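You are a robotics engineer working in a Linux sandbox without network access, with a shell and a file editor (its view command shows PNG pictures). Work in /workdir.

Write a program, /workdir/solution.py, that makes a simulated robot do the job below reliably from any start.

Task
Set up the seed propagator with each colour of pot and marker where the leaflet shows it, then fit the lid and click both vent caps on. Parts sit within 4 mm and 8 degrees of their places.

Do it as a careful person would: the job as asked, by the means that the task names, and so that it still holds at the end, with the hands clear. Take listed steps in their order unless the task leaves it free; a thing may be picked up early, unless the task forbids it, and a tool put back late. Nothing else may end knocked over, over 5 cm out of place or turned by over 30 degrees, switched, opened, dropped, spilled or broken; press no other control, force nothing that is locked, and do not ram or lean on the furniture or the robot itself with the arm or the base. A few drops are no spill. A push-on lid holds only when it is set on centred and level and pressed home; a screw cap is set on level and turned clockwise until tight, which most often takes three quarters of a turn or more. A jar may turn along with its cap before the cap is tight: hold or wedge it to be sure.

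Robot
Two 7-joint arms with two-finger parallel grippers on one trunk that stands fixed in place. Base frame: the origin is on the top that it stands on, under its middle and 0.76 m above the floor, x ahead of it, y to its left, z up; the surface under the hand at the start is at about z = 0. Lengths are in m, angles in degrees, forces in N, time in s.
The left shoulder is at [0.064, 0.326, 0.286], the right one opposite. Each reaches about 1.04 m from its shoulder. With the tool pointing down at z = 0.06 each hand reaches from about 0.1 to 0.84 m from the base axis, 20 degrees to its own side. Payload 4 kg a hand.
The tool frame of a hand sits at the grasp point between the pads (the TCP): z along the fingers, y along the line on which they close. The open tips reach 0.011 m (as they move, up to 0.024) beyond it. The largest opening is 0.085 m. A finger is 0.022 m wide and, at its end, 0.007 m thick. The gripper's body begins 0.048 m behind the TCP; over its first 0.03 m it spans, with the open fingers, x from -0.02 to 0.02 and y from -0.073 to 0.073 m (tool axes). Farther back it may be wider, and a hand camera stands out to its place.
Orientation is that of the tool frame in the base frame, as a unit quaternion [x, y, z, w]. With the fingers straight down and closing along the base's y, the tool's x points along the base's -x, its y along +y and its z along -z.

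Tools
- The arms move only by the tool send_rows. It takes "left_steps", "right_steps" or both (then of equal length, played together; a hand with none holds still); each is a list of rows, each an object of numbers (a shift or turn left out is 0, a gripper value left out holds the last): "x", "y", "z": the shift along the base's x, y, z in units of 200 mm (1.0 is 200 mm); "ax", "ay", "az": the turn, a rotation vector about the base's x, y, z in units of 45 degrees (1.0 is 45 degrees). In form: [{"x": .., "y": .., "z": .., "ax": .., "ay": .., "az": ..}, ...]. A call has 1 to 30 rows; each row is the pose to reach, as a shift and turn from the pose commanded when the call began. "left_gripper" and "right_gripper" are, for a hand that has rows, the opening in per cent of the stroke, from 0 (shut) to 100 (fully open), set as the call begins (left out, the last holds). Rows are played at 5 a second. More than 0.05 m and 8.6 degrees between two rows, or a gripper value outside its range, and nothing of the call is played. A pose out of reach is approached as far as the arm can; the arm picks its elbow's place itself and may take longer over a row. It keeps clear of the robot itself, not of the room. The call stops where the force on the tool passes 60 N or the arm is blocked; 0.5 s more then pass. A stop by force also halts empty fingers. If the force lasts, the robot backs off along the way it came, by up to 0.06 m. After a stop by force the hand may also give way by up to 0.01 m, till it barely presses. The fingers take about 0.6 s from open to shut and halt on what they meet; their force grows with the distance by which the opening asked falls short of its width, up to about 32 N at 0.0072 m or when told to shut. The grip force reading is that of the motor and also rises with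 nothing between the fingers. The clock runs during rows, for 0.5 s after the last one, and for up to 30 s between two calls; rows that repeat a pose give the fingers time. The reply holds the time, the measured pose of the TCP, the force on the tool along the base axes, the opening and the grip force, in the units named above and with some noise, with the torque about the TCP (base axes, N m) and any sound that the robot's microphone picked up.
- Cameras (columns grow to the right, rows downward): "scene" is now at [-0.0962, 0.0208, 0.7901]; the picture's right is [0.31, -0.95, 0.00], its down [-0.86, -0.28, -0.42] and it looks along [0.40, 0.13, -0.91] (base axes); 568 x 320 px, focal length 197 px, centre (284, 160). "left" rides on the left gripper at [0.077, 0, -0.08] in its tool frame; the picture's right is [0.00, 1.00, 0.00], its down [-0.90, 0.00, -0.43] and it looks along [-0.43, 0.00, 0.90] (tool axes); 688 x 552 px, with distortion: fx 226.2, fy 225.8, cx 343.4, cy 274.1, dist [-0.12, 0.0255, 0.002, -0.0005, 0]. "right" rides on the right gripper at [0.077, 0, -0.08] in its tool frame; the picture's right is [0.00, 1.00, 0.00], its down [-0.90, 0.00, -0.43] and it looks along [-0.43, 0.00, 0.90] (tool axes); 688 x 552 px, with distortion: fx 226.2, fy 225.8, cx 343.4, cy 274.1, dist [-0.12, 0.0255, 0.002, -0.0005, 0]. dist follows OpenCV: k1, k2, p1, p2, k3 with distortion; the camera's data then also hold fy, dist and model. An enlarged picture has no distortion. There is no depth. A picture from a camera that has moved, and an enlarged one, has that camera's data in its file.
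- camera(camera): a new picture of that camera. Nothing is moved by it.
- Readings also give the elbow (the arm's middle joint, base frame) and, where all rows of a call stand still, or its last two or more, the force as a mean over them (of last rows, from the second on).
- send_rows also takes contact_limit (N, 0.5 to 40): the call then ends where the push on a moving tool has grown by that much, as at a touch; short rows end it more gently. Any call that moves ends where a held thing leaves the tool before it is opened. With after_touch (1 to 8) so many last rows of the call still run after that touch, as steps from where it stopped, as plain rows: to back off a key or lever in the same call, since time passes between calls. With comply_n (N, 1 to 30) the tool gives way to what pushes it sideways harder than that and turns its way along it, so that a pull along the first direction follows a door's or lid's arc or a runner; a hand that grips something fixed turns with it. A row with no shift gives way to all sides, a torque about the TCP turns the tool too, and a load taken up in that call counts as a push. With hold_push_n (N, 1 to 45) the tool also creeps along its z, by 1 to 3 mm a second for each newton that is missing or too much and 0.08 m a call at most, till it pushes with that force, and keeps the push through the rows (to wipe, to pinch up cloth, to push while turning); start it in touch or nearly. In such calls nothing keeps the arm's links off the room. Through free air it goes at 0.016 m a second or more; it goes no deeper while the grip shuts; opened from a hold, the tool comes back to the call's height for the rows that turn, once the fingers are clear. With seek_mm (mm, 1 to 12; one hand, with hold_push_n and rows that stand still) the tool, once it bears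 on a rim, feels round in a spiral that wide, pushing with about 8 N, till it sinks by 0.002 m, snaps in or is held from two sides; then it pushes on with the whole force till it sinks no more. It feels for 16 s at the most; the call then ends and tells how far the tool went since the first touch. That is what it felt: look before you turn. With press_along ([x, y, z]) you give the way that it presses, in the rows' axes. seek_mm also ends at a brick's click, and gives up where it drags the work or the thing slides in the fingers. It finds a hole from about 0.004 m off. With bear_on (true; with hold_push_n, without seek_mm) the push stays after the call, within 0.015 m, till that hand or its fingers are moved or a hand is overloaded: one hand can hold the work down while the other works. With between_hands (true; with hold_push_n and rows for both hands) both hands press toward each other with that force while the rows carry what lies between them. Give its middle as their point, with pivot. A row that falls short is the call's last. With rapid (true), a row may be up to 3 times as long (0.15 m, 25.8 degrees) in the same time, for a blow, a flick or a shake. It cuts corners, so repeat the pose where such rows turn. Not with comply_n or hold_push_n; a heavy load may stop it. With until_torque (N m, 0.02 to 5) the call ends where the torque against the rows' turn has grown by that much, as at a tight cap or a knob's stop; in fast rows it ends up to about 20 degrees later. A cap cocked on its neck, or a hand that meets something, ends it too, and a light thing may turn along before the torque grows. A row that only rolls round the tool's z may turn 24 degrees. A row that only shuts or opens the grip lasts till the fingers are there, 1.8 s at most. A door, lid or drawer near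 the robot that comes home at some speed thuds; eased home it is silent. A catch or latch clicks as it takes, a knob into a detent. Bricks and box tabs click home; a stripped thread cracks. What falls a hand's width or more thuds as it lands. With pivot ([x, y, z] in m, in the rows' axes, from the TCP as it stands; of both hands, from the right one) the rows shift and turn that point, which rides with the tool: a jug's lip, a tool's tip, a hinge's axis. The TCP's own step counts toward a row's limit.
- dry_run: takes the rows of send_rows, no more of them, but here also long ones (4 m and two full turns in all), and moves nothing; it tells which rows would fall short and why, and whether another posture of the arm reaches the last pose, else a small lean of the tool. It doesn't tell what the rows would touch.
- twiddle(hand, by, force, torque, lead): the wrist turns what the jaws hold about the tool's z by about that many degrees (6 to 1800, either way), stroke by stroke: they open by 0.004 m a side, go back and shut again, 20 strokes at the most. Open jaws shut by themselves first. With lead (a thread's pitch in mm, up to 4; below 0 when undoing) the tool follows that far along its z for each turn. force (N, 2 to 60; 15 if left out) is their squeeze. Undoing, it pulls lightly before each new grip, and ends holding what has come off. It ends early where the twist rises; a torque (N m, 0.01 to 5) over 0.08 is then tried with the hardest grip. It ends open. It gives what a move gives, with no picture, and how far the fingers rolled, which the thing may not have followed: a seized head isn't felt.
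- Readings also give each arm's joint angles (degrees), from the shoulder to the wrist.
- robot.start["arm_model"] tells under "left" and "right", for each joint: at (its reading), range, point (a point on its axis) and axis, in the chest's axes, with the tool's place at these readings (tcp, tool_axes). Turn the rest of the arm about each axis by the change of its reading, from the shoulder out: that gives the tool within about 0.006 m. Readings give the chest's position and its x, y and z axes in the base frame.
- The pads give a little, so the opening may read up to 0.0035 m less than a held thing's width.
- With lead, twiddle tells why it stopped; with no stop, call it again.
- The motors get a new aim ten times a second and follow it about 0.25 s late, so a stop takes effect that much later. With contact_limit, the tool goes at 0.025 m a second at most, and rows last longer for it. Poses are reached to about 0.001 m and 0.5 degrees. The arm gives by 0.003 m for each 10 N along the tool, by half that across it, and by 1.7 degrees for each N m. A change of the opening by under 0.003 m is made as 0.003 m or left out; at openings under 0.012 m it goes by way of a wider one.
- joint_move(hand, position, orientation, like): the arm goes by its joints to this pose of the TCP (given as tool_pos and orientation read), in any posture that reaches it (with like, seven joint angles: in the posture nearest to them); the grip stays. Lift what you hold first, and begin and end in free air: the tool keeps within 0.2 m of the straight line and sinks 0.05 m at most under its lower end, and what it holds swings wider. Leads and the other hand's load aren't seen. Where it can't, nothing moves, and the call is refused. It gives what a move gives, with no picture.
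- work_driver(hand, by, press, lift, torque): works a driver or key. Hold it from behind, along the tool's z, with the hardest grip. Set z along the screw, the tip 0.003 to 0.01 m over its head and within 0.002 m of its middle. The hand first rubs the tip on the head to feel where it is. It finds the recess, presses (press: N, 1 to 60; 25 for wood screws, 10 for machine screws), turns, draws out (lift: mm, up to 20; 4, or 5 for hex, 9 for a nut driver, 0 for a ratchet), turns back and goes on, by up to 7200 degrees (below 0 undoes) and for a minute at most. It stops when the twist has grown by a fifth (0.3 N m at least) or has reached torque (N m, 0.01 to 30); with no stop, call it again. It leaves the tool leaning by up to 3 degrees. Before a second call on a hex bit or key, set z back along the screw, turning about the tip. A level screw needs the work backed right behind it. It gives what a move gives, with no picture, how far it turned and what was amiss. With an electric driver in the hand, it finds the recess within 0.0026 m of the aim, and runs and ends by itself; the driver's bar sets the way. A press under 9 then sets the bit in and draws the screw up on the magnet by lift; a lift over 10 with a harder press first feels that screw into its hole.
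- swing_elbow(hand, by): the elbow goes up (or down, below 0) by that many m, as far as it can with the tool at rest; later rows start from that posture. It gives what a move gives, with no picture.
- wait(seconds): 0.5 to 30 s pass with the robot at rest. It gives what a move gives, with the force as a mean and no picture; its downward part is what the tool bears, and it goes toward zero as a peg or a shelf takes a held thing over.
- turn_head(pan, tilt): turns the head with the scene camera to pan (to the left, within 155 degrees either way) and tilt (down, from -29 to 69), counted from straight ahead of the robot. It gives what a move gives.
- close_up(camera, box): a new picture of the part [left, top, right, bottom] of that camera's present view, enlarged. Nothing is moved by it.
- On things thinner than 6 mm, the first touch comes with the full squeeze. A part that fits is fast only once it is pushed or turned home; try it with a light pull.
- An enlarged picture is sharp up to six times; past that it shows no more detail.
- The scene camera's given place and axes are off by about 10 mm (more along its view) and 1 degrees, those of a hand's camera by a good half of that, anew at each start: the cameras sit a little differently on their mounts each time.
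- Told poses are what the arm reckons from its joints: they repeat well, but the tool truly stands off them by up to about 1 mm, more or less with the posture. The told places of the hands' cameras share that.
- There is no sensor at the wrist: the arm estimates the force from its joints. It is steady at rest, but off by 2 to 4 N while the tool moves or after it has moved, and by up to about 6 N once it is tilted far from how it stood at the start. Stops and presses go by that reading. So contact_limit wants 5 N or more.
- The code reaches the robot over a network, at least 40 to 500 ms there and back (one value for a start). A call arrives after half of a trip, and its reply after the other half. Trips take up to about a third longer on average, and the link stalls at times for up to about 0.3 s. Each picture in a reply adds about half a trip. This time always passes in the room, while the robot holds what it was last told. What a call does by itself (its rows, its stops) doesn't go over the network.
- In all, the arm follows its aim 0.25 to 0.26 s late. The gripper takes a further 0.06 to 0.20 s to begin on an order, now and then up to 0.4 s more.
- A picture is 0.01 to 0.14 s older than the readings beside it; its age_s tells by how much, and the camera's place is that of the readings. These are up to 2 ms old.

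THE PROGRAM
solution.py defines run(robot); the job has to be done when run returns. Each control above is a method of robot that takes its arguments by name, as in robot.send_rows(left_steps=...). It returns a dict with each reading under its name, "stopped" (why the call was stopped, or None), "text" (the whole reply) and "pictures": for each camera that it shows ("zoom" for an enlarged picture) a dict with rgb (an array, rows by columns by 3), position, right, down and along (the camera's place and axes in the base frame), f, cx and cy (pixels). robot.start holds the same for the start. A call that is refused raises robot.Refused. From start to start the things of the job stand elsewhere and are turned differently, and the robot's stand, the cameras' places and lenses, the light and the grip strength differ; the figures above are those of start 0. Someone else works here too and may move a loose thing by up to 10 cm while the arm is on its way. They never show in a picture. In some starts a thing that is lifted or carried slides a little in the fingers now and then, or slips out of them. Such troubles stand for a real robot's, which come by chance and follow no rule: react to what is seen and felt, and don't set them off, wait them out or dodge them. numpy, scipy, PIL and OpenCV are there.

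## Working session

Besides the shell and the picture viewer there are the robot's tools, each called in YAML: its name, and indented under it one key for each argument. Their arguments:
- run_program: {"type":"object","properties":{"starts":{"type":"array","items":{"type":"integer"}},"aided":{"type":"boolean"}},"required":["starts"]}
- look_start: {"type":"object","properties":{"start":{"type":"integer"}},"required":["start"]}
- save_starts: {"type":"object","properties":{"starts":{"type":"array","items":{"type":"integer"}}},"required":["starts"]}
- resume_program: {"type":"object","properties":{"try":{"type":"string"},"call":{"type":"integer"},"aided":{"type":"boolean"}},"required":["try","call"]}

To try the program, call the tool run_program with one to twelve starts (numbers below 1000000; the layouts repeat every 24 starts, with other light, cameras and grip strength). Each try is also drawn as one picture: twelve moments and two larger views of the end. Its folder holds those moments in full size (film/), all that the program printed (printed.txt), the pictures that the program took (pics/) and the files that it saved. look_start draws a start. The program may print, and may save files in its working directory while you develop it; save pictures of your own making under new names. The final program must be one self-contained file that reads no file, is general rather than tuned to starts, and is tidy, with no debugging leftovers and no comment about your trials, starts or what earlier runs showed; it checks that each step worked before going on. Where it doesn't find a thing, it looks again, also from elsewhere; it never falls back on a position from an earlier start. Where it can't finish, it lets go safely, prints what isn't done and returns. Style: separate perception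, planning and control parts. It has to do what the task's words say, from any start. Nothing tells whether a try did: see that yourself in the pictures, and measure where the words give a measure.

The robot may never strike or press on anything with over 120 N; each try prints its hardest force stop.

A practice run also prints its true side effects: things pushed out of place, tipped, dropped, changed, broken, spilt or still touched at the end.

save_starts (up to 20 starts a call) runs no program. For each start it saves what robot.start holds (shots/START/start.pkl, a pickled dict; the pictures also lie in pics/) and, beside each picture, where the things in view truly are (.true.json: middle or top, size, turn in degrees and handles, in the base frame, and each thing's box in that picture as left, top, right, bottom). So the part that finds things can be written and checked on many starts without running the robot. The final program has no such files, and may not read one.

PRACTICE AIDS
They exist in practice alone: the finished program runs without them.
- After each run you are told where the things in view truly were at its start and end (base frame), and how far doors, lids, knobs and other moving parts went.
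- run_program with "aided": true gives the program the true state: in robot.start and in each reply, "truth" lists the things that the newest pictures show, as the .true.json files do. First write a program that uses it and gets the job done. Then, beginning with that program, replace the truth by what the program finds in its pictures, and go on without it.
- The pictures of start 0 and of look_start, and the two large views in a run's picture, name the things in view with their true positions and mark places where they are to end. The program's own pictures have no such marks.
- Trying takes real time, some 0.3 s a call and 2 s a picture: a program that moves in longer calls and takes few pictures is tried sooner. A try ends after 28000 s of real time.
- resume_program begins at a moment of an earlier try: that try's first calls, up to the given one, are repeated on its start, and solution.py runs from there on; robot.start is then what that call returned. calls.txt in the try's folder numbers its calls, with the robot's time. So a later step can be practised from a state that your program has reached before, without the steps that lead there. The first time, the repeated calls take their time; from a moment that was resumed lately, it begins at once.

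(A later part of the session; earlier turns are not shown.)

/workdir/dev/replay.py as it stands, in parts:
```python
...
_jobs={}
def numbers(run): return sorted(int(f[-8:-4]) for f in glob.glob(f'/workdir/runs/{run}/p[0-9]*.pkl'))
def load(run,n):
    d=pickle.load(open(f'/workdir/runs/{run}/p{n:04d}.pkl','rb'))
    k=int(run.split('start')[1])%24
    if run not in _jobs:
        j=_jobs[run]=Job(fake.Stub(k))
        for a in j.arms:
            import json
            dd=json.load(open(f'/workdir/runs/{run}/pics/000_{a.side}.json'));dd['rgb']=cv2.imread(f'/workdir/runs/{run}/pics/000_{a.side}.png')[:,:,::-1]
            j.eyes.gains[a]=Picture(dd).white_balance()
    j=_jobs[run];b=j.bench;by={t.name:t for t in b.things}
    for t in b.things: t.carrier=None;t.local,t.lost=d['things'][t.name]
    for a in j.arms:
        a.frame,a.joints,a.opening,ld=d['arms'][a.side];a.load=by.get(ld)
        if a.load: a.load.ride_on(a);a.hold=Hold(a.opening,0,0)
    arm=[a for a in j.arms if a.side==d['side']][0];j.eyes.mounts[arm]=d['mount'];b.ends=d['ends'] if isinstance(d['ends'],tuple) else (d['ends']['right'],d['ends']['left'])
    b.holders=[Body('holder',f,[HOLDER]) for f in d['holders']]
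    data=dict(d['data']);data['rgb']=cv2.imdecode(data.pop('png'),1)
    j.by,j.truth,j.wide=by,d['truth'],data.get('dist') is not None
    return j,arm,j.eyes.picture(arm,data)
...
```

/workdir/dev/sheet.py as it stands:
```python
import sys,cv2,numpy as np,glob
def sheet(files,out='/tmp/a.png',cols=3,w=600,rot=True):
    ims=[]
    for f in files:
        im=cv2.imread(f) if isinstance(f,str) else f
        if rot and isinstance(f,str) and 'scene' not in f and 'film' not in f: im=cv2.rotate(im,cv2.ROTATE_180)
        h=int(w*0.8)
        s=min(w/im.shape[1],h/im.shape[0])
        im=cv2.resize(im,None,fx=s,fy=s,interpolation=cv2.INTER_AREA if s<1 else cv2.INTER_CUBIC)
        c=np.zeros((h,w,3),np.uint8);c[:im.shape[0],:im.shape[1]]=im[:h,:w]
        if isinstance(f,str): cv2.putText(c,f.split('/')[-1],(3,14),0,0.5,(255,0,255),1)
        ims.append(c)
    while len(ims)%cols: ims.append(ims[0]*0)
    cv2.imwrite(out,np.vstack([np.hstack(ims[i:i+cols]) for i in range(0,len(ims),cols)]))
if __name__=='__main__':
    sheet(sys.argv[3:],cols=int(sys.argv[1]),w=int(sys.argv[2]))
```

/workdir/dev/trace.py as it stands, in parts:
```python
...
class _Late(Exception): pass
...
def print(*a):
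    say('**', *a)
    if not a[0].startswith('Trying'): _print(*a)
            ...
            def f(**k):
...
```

```bash
cd /workdir; grep -n "" runs/021_start168/log.txt | sed -n '/DROP lid/,$p' | grep -v "TRUTH moved \(yellow\|blue\|white\|red\)" | cut -c1-200 | head -50; ls runs/021_start168 | grep -v "^p0" ; ls runs/021_start168 | grep "^p07[3-6]"; cat dev/show.py
```

```text
368:[742 1353s 1832r]   DROP lid [312.3 -76.2 183.1] 0.57
369:[744 1356s 1835r] ** Trying again: the lid has slipped from the fingers.
370:[744 1356s 1835r] scan [312.4 -76.4   0. ] [ 0.  0. -1.] ['lid']
371:[748 1362s 1849r]   spot lid err [ 0.  -0.2  0.5] tilt 3.8/4 yaw 84.4/-95.0 zooms 1
372:[748 1362s 1849r] take lid to None [ 276.6 -225.    10.7]
373:[748 1362s 1850r]   grasp right w16 gap 7.0 cost 19
374:[752 1376s 1857r]   locate lid True q0.35 t0.27 n417 err [ 0.8 -0.3 -0.5] tilt 0.0/4 yaw 85.1/-95.0
375:[755 1381s 1861r]   locate lid True q0.33 t0.08 n280 err [ 0.5  1.3 -0.9] tilt 0.0/4 yaw 84.6/-95.0
376:[756 1383s 1863r]   seize right lean 15 tool tilt 15 open 16.0 N 30.2
377:[757 1384s 1866r]   TRUTH moved base [0.284, 0.051, 0.017] -> [0.285, 0.014, 0.093] 15
386:[759 1388s 1873r]   TRUTH moved base [0.286, 0.012, 0.093] -> [0.28, -0.192, 0.082] 18
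395:[760 1388s 1874r]   held FAILED 0.30721830985915494 err [-3.2 19.   2.8] tilt 0.3/21 yaw 92.2/-88.0
396:[760 1388s 1874r] ** Trying again: the lid cannot be made out in the hand.
397:[763 1390s 1880r]   held FAILED 0.37410071942446044 err [-3.2 20.4  2.7] tilt 0.3/22 yaw 92.2/-88.0
398:[763 1390s 1880r] ** Trying again: the lid cannot be made out in the hand.
399:[766 1393s 1885r]   held FAILED 0.4341987466427932 err [-3.2 20.4  2.7] tilt 0.3/22 yaw 92.2/-88.0
400:[766 1393s 1885r] ** Trying again: the lid cannot be made out in the hand.
401:[768 1395s 1889r]   TRUTH moved base [0.281, -0.192, 0.08] -> [0.282, -0.192, 0.027] 0
410:[768 1395s 1889r]   HEARD thud, thud
412:[769 1395s 1891r]   held q0.90 t0.75 n236 fits 9 change [  1.8  -5.6 -11.6  -3.   -0.8  -0.3] err [-0.1  0.7  0.4] tilt 3.3/3 yaw 91.8/-88.0
413:[772 1397s 1895r]   held q0.92 t0.72 n237 fits 1 change [ 0.3  0.1  0.6  0.1 -0.1 -0.1] err [-0.1 -0.1  0.3] tilt 0.6/1 yaw 92.3/-88.0
414:[774 1402s 1902r]   TRUTH moved base [0.282, -0.192, 0.027] -> [0.281, -0.197, 0.027] 0
421:[775 1402s 1903r]   held FAILED 0.4300666032350143 err [ -3.8 -10.7  -0.7] tilt 0.6/12 yaw 92.4/-88.0
422:[775 1402s 1903r] ** Trying again: the lid cannot be made out in the hand.
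423:[778 1406s 1909r]   held q0.88 t0.67 n247 fits 2 change [ 6.5 -8.7 -1.8 -4.1 -2.9 -1.2] err [ 0.4 -0.   0.1] tilt 5.0/5 yaw 90.8/-89.0
424:[781 1408s 1912r]   held q0.85 t0.66 n249 fits 1 change [-0.2 -0.4 -0.   0.1  0.   0.1] err [0.3 0.7 0.1] tilt 0.2/0 yaw 92.1/-88.0
425:[784 1412s 1920r]   held FAILED 0.3990610328638498 err [-3.8 -8.4  1.1] tilt 0.3/10 yaw 92.6/-85.0
426:[784 1412s 1920r] ** Trying again: the lid cannot be made out in the hand.
427:[787 1415s 1926r]   held q0.83 t0.08 n303 fits 14 change [  6.4 -10.3  -1.3  -4.6  -3.    0.1] err [0.5 0.9 0.7] tilt 5.3/6 yaw 92.3/-87.0
428:[790 1418s 1930r]   held q0.84 t0.63 n249 fits 9 change [-0.5  0.1  0.2 -0.2  0.   0. ] err [0.5 1.2 0. ] tilt 0.1/0 yaw 92.3/-88.0
429:[792 1423s 1938r]   TRUTH moved base [0.281, -0.197, 0.027] -> [0.273, -0.211, 0.027] 0
436:[793 1423s 1939r]   held FAILED 0.42320534223706174 err [ 2.8 -8.1  0.2] tilt 0.1/9 yaw 92.4/-89.0
437:[793 1423s 1939r] ** Trying again: the lid cannot be made out in the hand.
438:[796 1426s 1945r]   held FAILED 0.4251700680272109 err [ 2.8 -8.1  0.1] tilt 0.1/8 yaw 92.3/-89.0
439:[796 1426s 1945r] ** Trying again: the lid cannot be made out in the hand.
440:[799 1428s 1950r]   held FAILED 0.4064625850340136 err [ 2.7 -8.2  0.9] tilt 0.1/8 yaw 92.4/-89.0
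441:[799 1428s 1950r] ** Trying again: the lid cannot be made out in the hand.
442:[799 1428s 1950r] ** Stopped: a step failed again and again.
443:[805 1441s 2012r]   TRUTH moved lid [0.341, -0.418, 0.133] -> [0.341, -0.45, 0.118] 18
445:[807 1444s 2026r] ** Not done: lid, vent cap 1, vent cap 2.
calls.txt
film
film.png
log.txt
pics
printed.txt
solution.py
p0730.pkl
p0735.pkl
p0738.pkl
p0747.pkl
p0748.pkl
p0752.pkl
p0755.pkl
p0760.pkl
p0763.pkl
p0766.pkl
p0769.pkl
"""show.py run,n,name ... : overlay of the fit (green = matched, red = not) on stored pictures"""
import sys;sys.path.insert(0,'/workdir/dev')
from replay import *
from sheet import sheet
def marked(p,th,frame,screens,s=1.5):
    im=cv2.resize((np.clip(p.rgb[:,:,::-1],0,1)*255).astype(np.uint8),None,fx=s,fy=s,interpolation=cv2.INTER_CUBIC)
    o=contour(th.shape,frame,p,screens)
    if len(o[0])>5:
        _,off,sharp,tint,pix=match(o,th.colour,frame,p,.8*MM);clear=sharp*(.6+.4*tint);pix=pix[0]
        good=(clear>.3)&(np.abs(off)<max(.45*MM/pix,1)+.3)
        for (u,v),k,c in zip(p.project(move(frame,o[0])),good,clear):
            cv2.circle(im,(int(((u+.5)*s-.5)*16),int(((v+.5)*s-.5)*16)),26,(0,255,0) if k else (255,0,255) if c>.3 else (0,0,255),-1,cv2.LINE_AA,4)
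    return cv2.rotate(im,cv2.ROTATE_180)
if __name__=='__main__':
    ims=[]
    for run,n,name in [a.split(',') for a in sys.argv[1:]]:
        n=max(k for k in numbers(run) if k<=int(n));j,a,p=load(run,n);th=j.by[name];th.lost=False
        if th.frame is None: th.frame=true_frames(j,th)[0]
        f=j.eyes.resting(th,[p],th.frame,5*MM,2*MM) if th.carrier is None else j.eyes.fit(th,[p],th.frame,stiffness(3*MM,4*DEG),5*MM)
        print(run,n,name,round(f.quality,2),f.count,move(f.frame,th.shape.middle)/MM,tilt_of(f.frame)/DEG,j.truth.get(name,{}).get('centre'))
        ims.append(marked(p,th,f.frame,j.bench.bodies([o for o in j.bench.things if o is th or o.lost])))
    sheet(ims,'/tmp/a.png',min(len(ims),2 if len(ims)<5 else 3),800 if len(ims)<5 else 620)
```

```bash
cd /workdir; cat src/d_vision.py
```

```text
# ======================================================================================
# Perception: pictures, and fitting models to them
# ======================================================================================

WOOD = np.array([0.7, 0.553, 0.371])


def ramp(values, zero, one):
    return np.clip((values - zero) / (one - zero), 0, 1)


def band(values, *limits):
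    return ramp(values, limits[0], limits[1]) * ramp(values, limits[3], limits[2])


def likeness(colour, hue, sat, value):
    """How much each pixel looks like the named colour, from 0 to 1. Values are shares of the bench's."""
    lit = ramp(value, 0.06, 0.14)
    if colour == "red":
        return band(hue, -30, -20, 13, 19) * ramp(sat, 0.25, 0.4) * lit
    if colour == "orange":
        return band(hue, 15, 19, 28, 32) * ramp(sat + 0.25 * np.clip(value - 0.8, 0, 0.6), 0.62, 0.74) * lit
    if colour == "yellow":
        return band(hue, 32, 37, 58, 68) * ramp(sat + 0.04 * np.clip(hue - 38, -3, 7), 0.6, 0.72) * lit
    if colour == "green":
        return band(hue, 75, 105, 170, 185) * ramp(sat, 0.13, 0.24) * lit
    if colour == "blue":
        return band(hue, 195, 205, 235, 255) * ramp(sat, 0.18, 0.32) * lit
    if colour == "white":
        return ramp(sat * np.where((hue > 15) & (hue < 70), 1, 1.8), 0.43, 0.27) * ramp(value, 0.43, 0.56)
    if colour == "soil":
        return ramp(sat, 0.36, 0.26) * ramp(value, 0.64, 0.5)
    if colour == "board":
        return band(hue, 19, 24, 29.7, 31.7) * band(sat, 0.2, 0.3, 0.6, 0.68) * lit
    return band(hue, 19, 24, 38, 43) * ramp(sat, 0.25, 0.35) * lit


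class Picture:
    """A picture without distortion, with the pose of its camera and what stood in its view."""

    def __init__(self, data, mount=np.eye(4), screens=(), gains=1.0):
        self.screens = list(screens)
        self.told = pose(Rotation.from_matrix(np.array([data["right"], data["down"], data["along"]]).T).as_matrix(),
                         data["position"])
        self.frame = self.told @ mount
        self.focal, self.centre = data["f"], np.array([data["cx"], data["cy"]])
        rgb = np.ascontiguousarray(data["rgb"][:, :, :3])
        self.inside = np.ones(rgb.shape[:2], bool)
        if data.get("dist") is not None:
            rgb = self._straighten(rgb, data)
        self.size = np.array(rgb.shape[1::-1])
        self.rgb = cv2.GaussianBlur(np.float32(rgb / 255 * gains), (0, 0), 0.7)
        self._likeness = {}

    def _straighten(self, rgb, data):
        lens = np.array([[self.focal, 0, data["cx"]], [0, data.get("fy", self.focal), data["cy"]], [0, 0, 1]])
        border = np.array([56, 40])
        self.centre = self.centre + border
        ideal = np.array([[self.focal, 0, self.centre[0]], [0, self.focal, self.centre[1]], [0, 0, 1]])
        size = tuple(int(n) for n in rgb.shape[1::-1] + 2 * border)
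        cols, rows = cv2.initUndistortRectifyMap(lens, np.asarray(data["dist"], float), None, ideal, size, cv2.CV_32FC1)
        self.inside = (cols > 1) & (cols < rgb.shape[1] - 2) & (rows > 1) & (rows < rgb.shape[0] - 2)
        return cv2.remap(rgb, cols, rows, cv2.INTER_CUBIC, borderMode=cv2.BORDER_REPLICATE)

    @property
    def eye(self):
        return self.frame[:3, 3]

    @cached_property
    def _tones(self):
        hue, sat, value = cv2.split(cv2.cvtColor(self.rgb, cv2.COLOR_RGB2HSV))
        hue = (hue + 60) % 360 - 60
        return hue, sat, value / WOOD[0]

    def white_balance(self):
        """Gains for the camera's colours that make the bench's wood look as it does in white light."""
        spots = np.array([(x, y, 0) for x in np.arange(0.1, 0.64, 0.004) for y in np.arange(-0.55, 0.48, 0.004)])
        rgb = self.sample(self.rgb, self.project(spots[self.shows(spots)][None, :30000]))
        hue, sat, value = cv2.split(cv2.cvtColor(rgb, cv2.COLOR_RGB2HSV))
        wood = (hue > 22) & (hue < 46) & (sat > 0.28) & (sat < 0.66)
        return WOOD / np.median(rgb[wood & (value >= np.median(value[wood]))], axis=0) if wood.sum() > 100 else 1.0

    def colour(self, name, gap=0):
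        """The likeness to a colour, with lettering and other gaps of up to twice so many pixels filled."""
        if (name, gap) not in self._likeness:
            self._likeness[name, gap] = (likeness(name, *self._tones).astype(np.float32) if gap == 0 else
                                         cv2.morphologyEx(self.colour(name), cv2.MORPH_CLOSE, np.ones((2 * gap + 1,) * 2)))
        return self._likeness[name, gap]

    def project(self, points):
        local = move(inverse(self.frame), points)
        return self.focal * local[..., :2] / np.maximum(local[..., 2:], 1e-4) + self.centre

    def onto(self, pixels, height):
        """Where the rays through these pixels meet a level plane."""
        flat = (np.asarray(pixels, float) - self.centre) / self.focal
        rays = np.concatenate([flat, np.ones_like(flat[..., :1])], axis=-1) @ self.frame[:3, :3].T
        return self.eye + rays * ((height - self.eye[2]) / np.minimum(rays[..., 2:], -0.02))

    def shows(self, points, screens=(), border=3):
        """Which of these points are in the picture and not hidden."""
        pixels = self.project(points)
        seen = np.all((pixels > border) & (pixels < self.size - 1 - border), axis=-1)
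        seen[seen] = self.inside[pixels[seen, 1].astype(int), pixels[seen, 0].astype(int)]
        for body in self.screens + list(screens):
            if seen.any():
                seen[seen] = ~body.cuts(points[seen], self.eye, shrink=-0.8 * MM)
        return seen

    def sample(self, image, pixels):
        pixels = np.asarray(pixels, np.float32)
        return cv2.remap(image, pixels[..., 0], pixels[..., 1], cv2.INTER_LINEAR, borderMode=cv2.BORDER_REPLICATE)


def cone_outline(cone, eye):
    """Points, directions and inward ways of the two lines along which a round wall turns out of sight."""
    low_radius, low, high_radius, high = cone
    flare = (high_radius - low_radius) / (high - low)
    cosine = (low_radius + flare * (eye[2] - low)) / max(np.hypot(eye[0], eye[1]), 1e-6)
    if abs(cosine) >= 0.95:
        return
    heights = np.linspace(low + MM, high - MM, max(2, int((high - low) / STEP)))[:, None]
    for sign in (-1, 1):
        angle = np.arctan2(eye[1], eye[0]) + sign * np.arccos(cosine)
        outward = np.array([np.cos(angle), np.sin(angle), 0])
        points = (low_radius + flare * (heights - low)) * outward + heights * Z
        yield points, np.tile(unit(Z + flare * outward), (len(points), 1)), np.tile(-outward, (len(points), 1))


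def contour(shape, frame, picture, screens):
    """The edge points that the picture should show.

    Returns the points, their directions, the way to their coloured or brighter side, and whether each is an
    outline (the thing against something else) rather than a crease (one of its faces against a darker one).
    """
    edges, eye = shape.edges, move(inverse(frame), picture.eye)
    distance = np.linalg.norm(eye - edges["point"], axis=1)
    facing = dots(edges["normal"], unit(eye - edges["point"])[:, None])
    bright = edges["tone"] * (0.55 + 0.45 * np.clip(1.2 * edges["normal"] @ frame[2, :3], -0.5, 1))
    breadth = edges["width"] * facing * picture.focal / distance[:, None]
    crease = (breadth.min(axis=1) > 2) & (bright.min(axis=1) < 0.8 * bright.max(axis=1))
    outline = edges["convex"] & (facing.min(axis=1) < 0) & (facing.max(axis=1) > 0)
    side = np.where(crease, bright.argmax(axis=1), facing.argmax(axis=1))
    keep = crease | outline
    parts = [(edges["point"][keep], edges["along"][keep], edges["inward"][keep, side[keep]],
              outline[keep], edges["bare"][keep])]
    for cone in shape.cones:
        for points, along, inward in cone_outline(cone, eye):
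            parts.append((points, along, inward, np.ones(len(points), bool), np.zeros(len(points), bool)))
    points, along, inward, outline, bare = (np.concatenate(column) for column in zip(*parts))
    own = Body("own", np.eye(4), shape.solids)
    keep = ~own.cuts(points, eye, shrink=0.3 * MM)
    keep &= ~outline | bare | ~own.cuts(points, points + 0.2 * unit(points - eye), shrink=0.3 * MM)
    keep[keep] = picture.shows(move(frame, points[keep]), screens)
    return points[keep], along[keep], inward[keep], outline[keep]


def match(outlined, colour, frame, picture, reach):
    """Looks across each edge point for the picture's edge, as far as reach.

    Returns for each point how its pixel moves with a twist of the thing and with a swelling of its outline,
    how far off the edge was found (pixels), how sharp it is and how well its sides' colours suit (both 0 to 1),
    and the size of a pixel at the thing.
    """
    points, along, inward, outline = outlined
    pixels = picture.project(move(frame, points))
    ahead = unit(picture.project(move(frame, points + 1e-4 * along)) - pixels)
    across = np.c_[ahead[:, 1], -ahead[:, 0]]
    across *= np.where(dots(across, picture.project(move(frame, points + 1e-4 * inward)) - pixels) > 0, -1, 1)[:, None]
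    to_camera = inverse(picture.frame) @ frame
    local = move(to_camera, points)
    pixel = np.median(np.abs(local[:, 2])) / picture.focal
    span = np.clip(reach / pixel, 2.0, 45.0)
    steps = np.arange(-int(span) - 4, int(span) + 5)
    lines = pixels[:, None] + steps[:, None] * across[:, None]
    rgb = np.mean([picture.sample(picture.rgb, lines + side * ahead[:, None]) for side in (-1, 0, 1)], axis=0)
    own = picture.sample(picture.colour(colour, int(min(1.6 * MM / pixel + 0.3, 20))), lines)
    change = (rgb[:, 3:-1] - rgb[:, 1:-3]) / (rgb[:, 2:-2].mean(axis=2, keepdims=True) + 0.1)
    darkening = np.maximum(-change.mean(axis=2), 0.5 * change.mean(axis=2) * (reach < MM))
    slope = np.where(outline[:, None], np.linalg.norm(change, axis=2) / 1.7, darkening)
    before = np.maximum(own[:, :-4], own[:, 1:-3])
    tint = np.where(outline[:, None], np.clip(1.5 * (before - own[:, 4:]), 0, 1), before)[:, 1:-1]
    peak = (slope[:, 1:-1] >= slope[:, :-2]) & (slope[:, 1:-1] > slope[:, 2:])
    sharp = np.tanh(slope / 0.08)[:, 1:-1] * peak
    steps = steps[3:-3]
    best = np.argmax(sharp * (0.1 + tint) * (0.3 + slope[:, 1:-1]) * np.exp(-(steps / span) ** 2), axis=1)
    rows = np.arange(len(best))
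    left, top, right = (slope[rows, best + index] for index in range(3))
    offset = steps[best] + np.clip(0.5 * (left - right) / np.minimum(left - 2 * top + right, -1e-6), -0.5, 0.5)
    pull = np.c_[across, -dots(across, local[:, :2]) / local[:, 2]] * picture.focal / local[:, 2:] @ to_camera[:3, :3]
    return np.c_[pull, np.cross(points, pull), outline], offset, sharp[rows, best], tint[rows, best], np.full(len(rows), pixel)


class Fit:
    """A thing's pose as found in pictures.

    Of the count of edge points that should show, quality is the share seen where they belong, and tint
    is the share seen there in the thing's colour.
    """

    def __init__(self, frame, quality=0.0, tint=0.0, count=0, information=None):
        self.frame, self.quality, self.tint, self.count = frame, quality, tint, count
        self.information = np.zeros((6, 6)) if information is None else information
        self.good = quality > 0.72 and count > 25


LOOSE = stiffness(0.03, 0.6)


def fit(shape, colour, frame, pictures, screens=(), prior=LOOSE, reach=6 * MM):
    """Moves a model from the given pose until its edges lie on those of the pictures.

    prior tells how firmly it is held to that pose. Blur may swell or shrink all outlines alike; that is
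    a seventh unknown.
    """
    expected = frame
    prior = np.pad(prior, (0, 1)) + np.diag([0] * 6 + [1 / 0.4 ** 2])
    reaches = [reach * 0.6 ** index for index in range(8) if reach * 0.6 ** index > 0.9 * MM] + [0.8 * MM] * 2
    for index, reach in enumerate(reaches):
        if index % 2 == 0:
            outlines = [(picture, contour(shape, frame, picture, screens)) for picture in pictures]
        found = [match(outlined, colour, frame, picture, reach) for picture, outlined in outlines if len(outlined[0]) > 5]
        if not found:
            return Fit(frame)
        pull, offset, sharp, tint, pixel = (np.concatenate(column) for column in zip(*found))
        trust = sharp * (0.3 + 0.7 * tint) * np.concatenate([np.full(len(part[1]), min(1.0, 60 / len(part[1]))) for part in found])
        spread = np.maximum(0.4 * reach / pixel, 0.7)
        drift, change = np.r_[to_twist(inverse(expected) @ frame), 0], np.zeros(7)
        for _ in range(4):
            weight = trust / (1 + ((offset - pull @ change) / spread) ** 2) ** 2 / spread ** 2
            information = pull.T @ (weight[:, None] * pull)
            change = np.linalg.solve(information + prior, pull.T @ (weight * offset) - prior @ drift)
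        frame = frame @ from_twist(change[:6])
    seen = (sharp * (0.6 + 0.4 * tint) > 0.3) & (np.abs(offset - pull @ change) < np.maximum(shape.tolerance / pixel, 1.0))
    worth = 0.4 + 0.6 * pull[:, 6]
    return Fit(frame, np.average(seen, weights=worth), np.average(seen * tint, weights=worth), len(seen), information[:6, :6])
```

```bash
cd /workdir; cat src/e_search.py src/f_eyes.py
```

```text
class Plan:
    """A picture laid flat on a level plane above the bench, in square cells."""

    def __init__(self, picture, height, cell):
        self.picture, self.height, self.cell = picture, height, cell
        self.corner = np.array([-0.2, -0.95])
        xs, ys = np.meshgrid(np.arange(self.corner[0], 0.8, cell), np.arange(self.corner[1], 0.85, cell))
        self.points = np.dstack([xs, ys, np.full_like(xs, height)])
        self.pixels = picture.project(self.points)

    def colour(self, name):
        return self.picture.sample(self.picture.colour(name), self.pixels)

    def seen(self, screens, explained=()):
        """1 where the plane is in view and the line of sight goes on to the top past all explained things, else 0."""
        stride, eye = max(int(round(6 * MM / self.cell)), 1), self.picture.eye
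        coarse = self.points[stride // 2::stride, stride // 2::stride]
        points = coarse.reshape(-1, 3)
        ground = eye + (points - eye) * eye[2] / (eye[2] - self.height)
        seen = self.picture.shows(points, screens) & (ground[:, 0] < BENCH_DEPTH)
        for body in explained:
            seen[seen] = ~body.cuts(ground[seen], eye, shrink=-3 * MM)
        seen = seen.reshape(coarse.shape[:2]).astype(np.float32)
        return cv2.resize(seen, self.points.shape[1::-1], interpolation=cv2.INTER_NEAREST)

    def cells(self, points):
        """Where the lines of sight through these points meet the plane, in cells."""
        eye = self.picture.eye
        scale = (eye[2] - self.height) / np.maximum(eye[2] - points[:, 2:], 0.05)
        return (eye[:2] + (points[:, :2] - eye[:2]) * scale - self.corner) / self.cell

    def stencil(self, shape, frame):
        """Masks of a thing's colour, of what lies round it and of its soil, and the cell of their first corner."""
        outlines = [self.cells(move(frame, solid.corners())) for solid in shape.solids]
        rim = int(np.clip(shape.reach / 6, 6 * MM, 14 * MM) / self.cell) + 1
        first = np.floor(np.concatenate(outlines).min(axis=0)).astype(int) - rim
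        size = np.ceil(np.concatenate(outlines).max(axis=0)).astype(int) + rim + 1 - first
        inside, soil = np.zeros((2, size[1], size[0]), np.uint8)
        layers = [(inside, outline) for outline in outlines]
        if shape.soil is not None and move(inverse(frame), self.picture.eye)[2] > 2 * shape.soil[1]:
            layers.append((soil, self.cells(move(frame, shape.soil[0] * compass(16) + (shape.soil[1] + 4 * MM) * Z))))
        for mask, outline in layers:
            cv2.fillConvexPoly(mask, cv2.convexHull(np.round(16 * (outline - first)).astype(np.int32)), 1, shift=4)
        around = cv2.dilate(inside, cv2.getStructuringElement(cv2.MORPH_ELLIPSE, (2 * rim + 1,) * 2))
        inside &= 1 - soil
        around &= 1 - cv2.dilate(inside, np.ones((3, 3), np.uint8))
        return np.array([inside, around, soil], np.float32), first


def stencil_scores(stencil, first, layers, slack):
    """How well a stencil suits the layers (colour, soil, seen) at each shift of up to slack cells."""
    size = np.array(stencil.shape[:0:-1]) + 2 * slack
    colour, soil, seen = (cv2.getRectSubPix(layer, size.tolist(), (first - slack + (size - 1) / 2).tolist()) for layer in layers)

    def mean(layer, mask):
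        area = cv2.matchTemplate(seen, mask, cv2.TM_CCORR) + 0.01
        return cv2.matchTemplate(layer, mask, cv2.TM_CCORR) / area, area / (mask.sum() + 1)

    (inside, inside_seen), (around, around_seen) = mean(colour, stencil[0]), mean(colour, stencil[1])
    scores = (inside - around) * ramp(inside_seen, 0.25, 0.6) * ramp(around_seen, 0.2, 0.5)
    if stencil[2].any():
        scores *= 1 - (1 - mean(soil, stencil[2])[0]) * min(stencil[2].sum() / stencil[0].sum(), 0.6)
    return scores


def search(shape, ways, floor, colour, picture, screens, explained, most=4):
    """Places where the picture may show a shape resting in one of these ways at that height, best first, each with its likeliest poses."""
    region = np.array([(-0.04, -0.8), (0.62, 0.72)])
    height = np.median(np.concatenate([move(shape.rests[0], solid.corners())[:, 2] for solid in shape.solids]))
    plan = Plan(picture, min(height, 0.11) + floor, np.clip(shape.reach / 45, 2 * MM, 6 * MM))
    if picture.eye[2] < plan.height + 0.05:
        return []
    seen = plan.seen(screens, explained)
    layers = (plan.colour(colour) * seen, plan.colour("soil") * seen, seen)
    counts = np.ceil(np.ptp(region, axis=0) / np.clip(1.3 * shape.reach, 0.08, 0.2)).astype(int)
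    tile = np.ptp(region, axis=0) / counts
    slack, near = (tile / 2 / plan.cell + 1).astype(int), int((tile.max() + shape.reach) / 2 / plan.cell)
    found = []
    for spot in region[0] + tile * (np.array(list(np.ndindex(*counts))) + 0.5):
        col, row = ((spot - plan.corner) / plan.cell).astype(int)
        if np.linalg.norm(spot - picture.eye[:2]) > 0.5 or layers[0][max(row - near, 0):row + near, max(col - near, 0):col + near].sum() * plan.cell ** 2 < (shape.reach / 6) ** 2:
            continue
        for rest in ways:
            frame = shift(*spot, floor) @ rest
            scores = stencil_scores(*plan.stencil(shape, frame), layers, slack)
            row, col = np.unravel_index(np.argmax(scores), scores.shape)
            found.append((scores[row, col], shift(*((col, row) - slack) * plan.cell) @ frame))
    found = [frame for score, frame in sorted(found, key=lambda entry: -entry[0]) if score > 0.13]
    places = []
    while found and len(places) < most:
        here = np.linalg.norm(move(np.array(found), shape.middle[None])[:, 0] - move(found[0], shape.middle), axis=1) < 0.7 * shape.reach
        places.append(list(itertools.compress(found, here))[:4])
        found = list(itertools.compress(found, ~here))
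    return places


def bench_end(picture, screens):
    """How far to the left the picture shows the wood of the bench's top to go on."""
    plan = Plan(picture, 0.0, 5 * MM)
    seen = plan.seen(screens) * (plan.points[..., 0] > 0)
    wooden = (plan.colour("wood") * seen).sum(axis=1) > np.maximum(0.2 * seen.sum(axis=1), 8)
    ys = plan.points[:, 0, 1]
    outward = np.flatnonzero((ys > 0.5) & (ys < 0.72))
    return ys[outward[np.argmin(np.r_[wooden[outward][:-1], False])]] - 0.01


INKS = {"red": (0.6, 0.2, 0.2), "white": (0.33, 0.33, 0.33), "blue": (0.2, 0.3, 0.5), "yellow": (0.48, 0.38, 0.14)}
PANELS = np.array([(x, 0, z) for x in (-0.105, 0.09) for z in (0.14, 0.24)])
POT_PANEL = (-104, [(-5.2, 65.5), (20.8, 60.5), (-16.8, 42.5), (9.3, 38)], 5.3)
MARKER_PANEL = (-9, [(-11.2, 68), (15.2, 62.8), (-22.5, 46.8), (4, 40.8)], 2)


def read_panel(picture, page, panel):
    """The colours that one of the leaflet's drawings gives the base's four places, or None if it is unclear.

    A panel is, in mm: its left border on the page, where the four parts are drawn as counted from the middle
    and the foot of the green tray, and how far beside each such spot the arrow leaves the part free.
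    """
    left, spots, beside = panel
    xs, zs = np.meshgrid(np.arange(left - 3, left + 100, 0.5), np.arange(130, 250, 0.5))
    rgb = picture.sample(picture.rgb, picture.project(move(page, np.dstack([xs, 0 * xs, zs]) * MM)))
    inks = rgb / np.percentile(rgb, 80, axis=(0, 1))
    inks /= inks.sum(axis=2, keepdims=True) + 1e-6
    green = cv2.morphologyEx(np.uint8(inks[..., 1] - inks[..., ::2].max(axis=2) > 0.025), cv2.MORPH_CLOSE, np.ones((5, 5)))
    count, labels, stats, _ = cv2.connectedComponentsWithStats(green)
    if count < 2:
        return None
    tray = labels == 1 + np.argmax(stats[1:, cv2.CC_STAT_AREA])
    if abs(np.ptp(xs[tray]) - 88) > 7:
        return None
    xs, zs, colours = xs - (xs[tray].min() + xs[tray].max()) / 2, zs - zs[tray].min(), []
    for x, z in spots:
        ink = np.median(inks[(np.abs(np.abs(xs - x) - beside) < 1.5) & (np.abs(zs - z) < 1.5)], axis=0)
        colours.append(min(INKS, key=lambda name: np.linalg.norm(ink - INKS[name])))
    return colours if len(set(colours)) == len(spots) else None


AMPLE_POINTS = 55   # edge points in view that tell how a thing sits between the fingers


def evened(shape, frame):
    """The pose of a round thing that leans, turned about its axis until its y is level."""
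    across = np.cross(Z, frame[:3, 2])
    if shape.round and np.linalg.norm(across) > 0.2:
        return pose(np.c_[np.cross(unit(across), frame[:3, 2]), unit(across), frame[:3, 2]], frame[:3, 3])
    return frame


def mirrored(shape, frame, eye):
    """The pose that has the same outline from the eye, but with near and far exchanged."""
    middle = move(frame, shape.middle)
    ray = unit(middle - eye)
    return turned_about(frame, pose(np.eye(3) - 2 * np.outer(ray, ray)), middle) @ np.diag([1, -1, 1, 1])


def motion(shape, old, new):
    """The least motion that takes a thing from one pose to one that looks like the other."""
    if shape.round:
        return shift(*new[:3, 3]) @ aligning(old[:3, 2], new[:3, 2]) @ shift(*-old[:3, 3])
    return max((new @ spin @ inverse(old) for spin in shape.turns), key=np.trace)


def misfit(shape, frame, goal):
    """How far a thing's middle is from where the goal has it, and by what angle it is turned from it."""
    offset = np.linalg.norm(move(frame, shape.middle) - move(goal, shape.middle))
    return offset, np.linalg.norm(to_twist(motion(shape, frame, goal))[3:])


def within(shape, frame, goal, distance, angle):
    offset, turned = misfit(shape, frame, goal)
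    return offset < distance and turned < angle


def grounded(frame, upward, tilt):
    """The prior for a thing at this pose that slides and turns freely on a level top, but rises and tips only so much."""
    return restrained(frame, shift(*frame[:3, 3]), (0.03, 0.03, upward), (tilt, tilt, 0.6))


def best_of(fits):
    """The first of the fits that leaves no doubt, or else the best."""
    seen = []
    for found in fits:
        if found.good and found.quality > 0.84:
            return found
        seen.append(found)
    return max(seen, key=lambda entry: (entry.good, entry.quality))


class Eyes:
    """Takes pictures with the cameras on the hands, and finds things in them."""

    def __init__(self, machine, bench):
        self.machine, self.bench = machine, bench
        self.lenses = {arm: machine.robot.start["pictures"][arm.side] for arm in machine.arms}
        self.cameras = {arm: inverse(arm.frame) @ Picture(self.lenses[arm]).told for arm in machine.arms}
        self.gains = {arm: Picture(self.lenses[arm]).white_balance() for arm in machine.arms}
        self.mounts = {arm: np.eye(4) for arm in machine.arms}

    def picture(self, arm, data):
        screens = [body for other in self.machine.arms for body in other.bodies()[:-1 if other is arm else None]]
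        return Picture(data, self.mounts[arm], [MAST] + screens, self.gains[arm])

    def wide(self, arm):
        return self.picture(arm, self.machine.call("camera", camera=arm.side)["pictures"][arm.side])

    def close(self, arm, points, margin=0.015):
        """An enlarged picture of the points and so much round them."""
        lens, local = self.lenses[arm], move(inverse(arm.frame @ self.cameras[arm] @ self.mounts[arm]), points)
        flat = np.clip(local[:, :2] / np.maximum(local[:, 2:], 0.01), -1.5, 1.5)
        square = dots(flat, flat)[:, None]
        pixels = lens["f"] * flat * (1 + lens["dist"][0] * square + lens["dist"][1] * square ** 2) + (lens["cx"], lens["cy"])
        size = np.array(lens["rgb"].shape[1::-1])
        spread = np.ptp(pixels, axis=0) + 2 * margin * lens["f"] / np.median(local[:, 2])
        extent = size * np.clip(np.max(spread / size), 1 / 6, 0.8)
        corner = np.clip((pixels.min(axis=0) + pixels.max(axis=0) - extent) / 2, 0, size - extent)
        reply = self.machine.call("close_up", camera=arm.side, box=[int(n) for n in (*corner, *(corner + extent))])
        return self.picture(arm, reply["pictures"]["zoom"])

    def screens(self, thing):
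        """The things that may hide this one."""
        return self.bench.bodies([thing, *self.bench.boards, *(other for other in self.bench.things if other.lost)])

    def fit(self, thing, pictures, frame, prior, reach):
        """Fits a thing near this pose. A cap has the same outline either way up, so it is tried turned over too."""
        screens = self.screens(thing)
        if thing.shape is MARKER and thing.carrier not in self.machine.arms and tilt_of(frame) < 20 * DEG:
            screens.append(Body("holder", frame, [HOLDER]))
        found = fit(thing.shape, thing.colour, frame, pictures, screens, prior, reach)
        if thing.shape is CAP and 0.55 < found.quality < 0.95:
            over = fit(CAP, thing.colour, found.frame @ CAP_OVER, pictures, screens, stiffness(2 * MM, 2 * DEG), 2 * MM)
            if over.quality > found.quality + 0.03:
                return over
        return found

    def resting(self, thing, pictures, frame, reach, upward):
        """Fits a thing that rests near this pose, about so far above or below it at most; level, if it seems to be."""
        shape = thing.shape
        found = self.fit(thing, pictures, frame, grounded(frame, upward, (0.3 if shape.reach > 0.1 else 4) * DEG), reach)
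        found.frame = evened(shape, found.frame)
        level = squared(found.frame, shape.middle)
        if found.quality > 0.3 and misfit(shape, level, found.frame)[1] < 5 * DEG:
            again = self.fit(thing, pictures, level, grounded(level, upward, 0.1 * DEG), 1.5 * MM)
            again.frame = squared(again.frame, shape.middle)
            if again.quality > found.quality - 0.1:
                again.good |= found.good
                return again
        return found

    def askew(self, thing, pictures, frames):
        """Fits of a thing that may lean on another: from these poses, then from round about the best fit so far."""
        shape, fits = thing.shape, []
        tip = np.clip(15 * MM / shape.reach, 8 * DEG, 20 * DEG)
        for _ in range(3 if frames and shape.slants else 0):
            for frame in frames + [mirrored(shape, frame, pictures[0].eye) for frame in frames]:
                for reach in max(shape.reach / 8, 8 * MM) * np.array([1, 0.4]):
                    found = self.fit(thing, pictures, frame, grounded(frame, 15 * MM, 15 * DEG), reach)
                    frame = found.frame = evened(shape, found.frame)
                fits.append(found)
                yield found
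            best = max(fits, key=lambda entry: entry.quality)
            if best.quality < 0.4:
                return
            frames = [best.frame @ turned_about(np.eye(4), turn(axis, sign * tip), shape.middle)
                      for axis in (X, Z if shape is MARKER else Y) for sign in (-1, 1)]

    def locate(self, thing, pictures, reach=8 * MM):
        """Measures a thing near where it is thought to rest, and tells whether it is there."""
        found = best_of(self.resting(thing, pictures, thing.frame, share * reach, 2 * MM) for share in (1, 0.4, 2))
        if not found.good:
            found = best_of(itertools.chain([found], self.askew(thing, pictures, [thing.frame])))
        thing.lost = not found.good
        if found.good:
            thing.frame = found.frame
        return found.good

    def check(self, thing, arm, reach=8 * MM):
        return self.locate(thing, [self.close(arm, thing.corners)], reach)

    def on_top(self, thing, frame, eye):
        """The pose moved toward the eye until the thing is no longer sunk into what it may have fallen on."""
        bench = self.bench
        under = [other.body() for other in (bench.base, bench.lid, *bench.boards) if not other.lost]
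        frames = np.array([shift(*step * unit(eye - frame[:3, 3])) @ frame for step in np.arange(0, 0.15, 0.004)])
        points = move(frames, thing.shape.surface)
        free = np.all([body.distance(points, 0).min(axis=1) > -2 * MM for body in under], axis=0)
        return frames[np.argmax(free)] if under and thing.shape.reach < 0.1 else frame

    def places(self, thing, picture, thorough):
        """For each place where a wide picture may show a lost thing, the poses in which its outline suits."""
        bench, shape = self.bench, thing.shape
        known = [other for other in bench.things if not other.lost]
        alike = [other.body() for other in known if other.colour == thing.colour or other is bench.leaflet
                 or (other is bench.lid and thing.colour == "white")]
        screens = [other.body() for other in known if other not in bench.boards]
        levels = [(shape.floor, shape.rests + shape.slants * thorough)]
        levels += [(floor, shape.rests) for floor in PERCHES if thorough and shape.reach < 0.1]
        for floor, ways in levels:
            for place in search(shape, ways, floor, thing.colour, picture, screens, alike):
                if shape is BASE:
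                    place += [frame @ turn(Z, np.pi) for frame in place[:2]]
                if shape.round:
                    middle = shift(*move(place[0], shape.middle)[:2], floor)
                    place += [middle @ rest for rest in shape.rests if abs(rest[2, 2]) > 0.999]
                yield [self.on_top(thing, frame, picture.eye) for frame in place]

    def candidates(self, thing, picture, thorough):
        """Those of the places where its edges suit too, each with some poses, the likeliest first."""
        shape = thing.shape
        for place in self.places(thing, picture, thorough):
            guesses = [self.resting(thing, [picture], frame, max(shape.reach / 8, 8 * MM), shape.floor + MM) for frame in place]
            guesses.sort(key=lambda guess: -guess.quality)
            if guesses[0].quality > 0.35 and self.in_sight(thing, picture, guesses[0].frame):
                yield [guess.frame for guess in guesses] + place

    def in_sight(self, thing, picture, frame):
        """Whether enough of a thing at this pose would show to tell it from anything else."""
        points = move(frame, thing.shape.surface)
        edge_on = thing.shape is MARKER and abs(unit(move(inverse(frame), picture.eye) - MARKER.middle)[1]) < 0.2
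        return points[:, 2].min() > -0.012 and not edge_on and picture.shows(points, self.screens(thing)).mean() > 0.4

    def confirm(self, thing, zoom, frames, thorough):
        """The pose, if any, in which an enlarged picture shows a thing near one of these."""
        fits = (self.resting(thing, [zoom], frame, 8 * MM, thing.shape.floor + MM) for frame in frames)
        found = best_of(itertools.chain(fits, self.askew(thing, [zoom], frames[:3 * thorough])))
        return found.frame if found.good and found.tint > 0.3 and self.in_sight(thing, zoom, found.frame) else None

    def spot(self, thing, arm, picture, thorough):
        """Searches a wide picture for a lost thing, if thorough also for one that leans. Tells whether it is found."""
        for frames in self.candidates(thing, picture, thorough):
            frame = self.confirm(thing, self.close(arm, move(frames[0], thing.shape.corners)), frames, thorough)
            if frame is not None:
                thing.frame, thing.lost = frame, False
                return True
        return False

    def held(self, arm, pictures):
        """Measures the thing in a hand, which may have slid or swung. Returns its pose in the tool's frame.

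        Where the fingers hide most of it, the pose stays as it was known.
        """
        thing, pinch = arm.load, arm.frame @ arm.hold.pinch
        start = thing.frame
        guesses = [start] + [turned_about(start, turn(pinch[:3, 1], angle * DEG), pinch[:3, 3]) for angle in (9, -9, 20, -20, 35, -35)]
        guesses += [raised(guess, -drop) for drop in (6 * MM, 12 * MM) for guess in guesses[:3]]
        slack = (np.array([3, 1, 3]) * MM, np.array([2, 5, 2]) * DEG)
        first = self.fit(thing, pictures, start, restrained(start, pinch, *slack), 2 * MM)
        if first.count < AMPLE_POINTS:
            return thing.local
        others = (self.fit(thing, pictures, guess, restrained(guess, pinch, *slack), 5 * MM) for guess in guesses)
        best = best_of(itertools.chain([first], (found for found in others if found.count >= AMPLE_POINTS)))
        if not best.good:
            raise Trouble(f"the {thing.name} cannot be made out in the hand")
        return inverse(arm.frame) @ best.frame

    def anchored(self, arm, anchor, thing):
        """A picture of a thing whose camera is put right by a second one, of an anchor whose pose is known."""
        reference, picture = self.close(arm, anchor.corners), self.close(arm, thing.corners)
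        found = self.fit(anchor, [reference], anchor.frame, restrained(anchor.frame, shift(*anchor.middle), 2 * MM, 0.2 * DEG), 5 * MM)
        if found.good:
            picture.frame = anchor.frame @ inverse(found.frame) @ picture.frame
        return picture

    def read_leaflet(self, arm):
        """The colours for the rings and for the slots, each None if it cannot be read."""
        page = self.bench.leaflet.frame
        picture = self.close(arm, move(page, PANELS))
        return [read_panel(picture, page, panel) for panel in (POT_PANEL, MARKER_PANEL)]

    def calibrate(self, arm, pictures):
        """Finds how the camera sits on a hand from its pictures of the base. Tells whether they all agree."""
        base, sights = self.bench.base, []
        for picture in pictures:
            offsets = np.r_[np.zeros((1, 3)), 0.02 * compass(8), 0.04 * compass(8)]
            found = best_of(self.fit(base, [picture], shift(*offset) @ base.frame, LOOSE, 16 * MM) for offset in offsets)
            if found.good:
                spread = np.linalg.inv(found.information + LOOSE) + np.linalg.inv(stiffness(0.3 * MM, 0.06 * DEG))
                sights.append((picture.told, inverse(picture.frame) @ found.frame, np.linalg.cholesky(np.linalg.inv(spread)).T))
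        if len(sights) < 3:
            return False

        def misses(values):
            return [to_twist(inverse(told @ from_twist(values[6:]) @ seen) @ base.frame @ from_twist(values[:6])) for told, seen, _ in sights]

        def residuals(values):
            frame = base.frame @ from_twist(values[:6])
            priors = [frame[2:3, 3] / (0.7 * MM), frame[:2, 2] / (0.1 * DEG), values[6:9] / (7 * MM), values[9:] / (0.7 * DEG)]
            return np.concatenate(priors + [sight[2] @ miss for sight, miss in zip(sights, misses(values))])

        values = least_squares(residuals, np.zeros(12), loss="soft_l1", f_scale=2, x_scale=MM).x
        if max(np.linalg.norm(miss[:2]) for miss in misses(values)) > 2 * MM:
            return False
        base.frame, self.mounts[arm] = squared(base.frame @ from_twist(values[:6]), BASE.middle), from_twist(values[6:])
        return True
```

```bash
cd /workdir; cat dev/replay.py dev/sheet.py; cat > dev/pics.py <<'EOF'
"""pics.py run n n n ... : the stored pictures side by side"""
import sys,pickle,cv2,numpy as np
sys.path.insert(0,'/workdir/dev')
from sheet import sheet
import glob
run=sys.argv[1]; ims=[]
nums=sorted(int(f[-8:-4]) for f in glob.glob(f'/workdir/runs/{run}/p[0-9]*.pkl'))
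for n in sys.argv[2:]:
    n=max(k for k in nums if k<=int(n))
    d=pickle.load(open(f'/workdir/runs/{run}/p{n:04d}.pkl','rb'))
    im=cv2.rotate(cv2.imdecode(d['data']['png'],1)[:,:,::-1].copy(),cv2.ROTATE_180)
    cv2.putText(im,str(n),(10,30),0,1,(0,0,255),2); ims.append(im)
sheet(ims,'/tmp/a.png',min(len(ims),2 if len(ims)<5 else 3),700 if len(ims)<5 else 560)
EOF
python3 dev/pics.py 021_start168 747 748 752 755 760 769; python3 - <<'EOF'
import pickle
d=pickle.load(open('/workdir/runs/021_start168/p0748.pkl','rb'))
print(d['truth']['lid'],d['truth']['base'])
d=pickle.load(open('/workdir/runs/021_start168/p0760.pkl','rb'))
print(d['truth']['lid'],d['truth']['base'])
EOF
```

```text
"""rebuild the job state and picture of a traced run"""
import pickle,glob,cv2,numpy as np,os
from sol import *
import fake
np.set_printoptions(precision=1,suppress=True,linewidth=200)
def yaw_of(T): return np.arctan2(T[1, 0], T[0, 0])
def tw(T): return to_twist(T)/np.repeat([MM,DEG],3)
_jobs={}
def numbers(run): return sorted(int(f[-8:-4]) for f in glob.glob(f'/workdir/runs/{run}/p[0-9]*.pkl'))
def load(run,n):
    d=pickle.load(open(f'/workdir/runs/{run}/p{n:04d}.pkl','rb'))
    k=int(run.split('start')[1])%24
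    if run not in _jobs:
        j=_jobs[run]=Job(fake.Stub(k))
        for a in j.arms:
            import json
            dd=json.load(open(f'/workdir/runs/{run}/pics/000_{a.side}.json'));dd['rgb']=cv2.imread(f'/workdir/runs/{run}/pics/000_{a.side}.png')[:,:,::-1]
            j.eyes.gains[a]=Picture(dd).white_balance()
    j=_jobs[run];b=j.bench;by={t.name:t for t in b.things}
    for t in b.things: t.carrier=None;t.local,t.lost=d['things'][t.name]
    for a in j.arms:
        a.frame,a.joints,a.opening,ld=d['arms'][a.side];a.load=by.get(ld)
        if a.load: a.load.ride_on(a);a.hold=Hold(a.opening,0,0)
    arm=[a for a in j.arms if a.side==d['side']][0];j.eyes.mounts[arm]=d['mount'];b.ends=d['ends'] if isinstance(d['ends'],tuple) else (d['ends']['right'],d['ends']['left'])
    b.holders=[Body('holder',f,[HOLDER]) for f in d['holders']]
    data=dict(d['data']);data['rgb']=cv2.imdecode(data.pop('png'),1)
    j.by,j.truth,j.wide=by,d['truth'],data.get('dist') is not None
    return j,arm,j.eyes.picture(arm,data)
def true_frames(j,th):
    ts=j.truth.get('caps',[]) if th.shape is CAP else [j.truth[th.name]] if th.name in j.truth else []
    out=[]
    for t in ts:
        c=np.array(t['centre'])
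        if th.shape is LEAFLET: out.append(shift(*c)@turn(Z,t['yaw']*DEG)@shift(0,-.026,0)@turn(X,-27*DEG)@shift(*-th.shape.middle))
        else: out.append(fake.true_frame(th,t))
    return out
def bgr(pic): return cv2.rotate((np.clip(pic.rgb[:,:,::-1],0,1)*255).astype(np.uint8),cv2.ROTATE_180)
def grey(m): return cv2.rotate(cv2.cvtColor((np.clip(m,0,1)*255).astype(np.uint8),cv2.COLOR_GRAY2BGR),cv2.ROTATE_180)
import sys,cv2,numpy as np,glob
def sheet(files,out='/tmp/a.png',cols=3,w=600,rot=True):
    ims=[]
    for f in files:
        im=cv2.imread(f) if isinstance(f,str) else f
        if rot and isinstance(f,str) and 'scene' not in f and 'film' not in f: im=cv2.rotate(im,cv2.ROTATE_180)
        h=int(w*0.8)
        s=min(w/im.shape[1],h/im.shape[0])
        im=cv2.resize(im,None,fx=s,fy=s,interpolation=cv2.INTER_AREA if s<1 else cv2.INTER_CUBIC)
        c=np.zeros((h,w,3),np.uint8);c[:im.shape[0],:im.shape[1]]=im[:h,:w]
        if isinstance(f,str): cv2.putText(c,f.split('/')[-1],(3,14),0,0.5,(255,0,255),1)
        ims.append(c)
    while len(ims)%cols: ims.append(ims[0]*0)
    cv2.imwrite(out,np.vstack([np.hstack(ims[i:i+cols]) for i in range(0,len(ims),cols)]))
if __name__=='__main__':
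    sheet(sys.argv[3:],cols=int(sys.argv[1]),w=int(sys.argv[2]))
{'name': 'propagator lid', 'centre': [0.277, -0.029, 0.089], 'size': [0.19, 0.236, 0.127], 'yaw': -95.0, 'tilt': 4, 'foot_top_z': [0.018, 0.16]} {'name': 'propagator base', 'centre': [0.284, 0.05, 0.017], 'size': [0.204, 0.25, 0.034], 'yaw': -93.0, 'tilt': 0, 'foot_top_z': [0.0, 0.034]}
{'name': 'propagator lid', 'centre': [0.28, -0.245, 0.175], 'size': [0.19, 0.236, 0.127], 'yaw': -88.0, 'tilt': 21, 'foot_top_z': [0.076, 0.274]} {'name': 'propagator base', 'centre': [0.28, -0.19, 0.082], 'size': [0.204, 0.25, 0.034], 'yaw': -85.0, 'tilt': 17, 'foot_top_z': [0.032, 0.132]}
```

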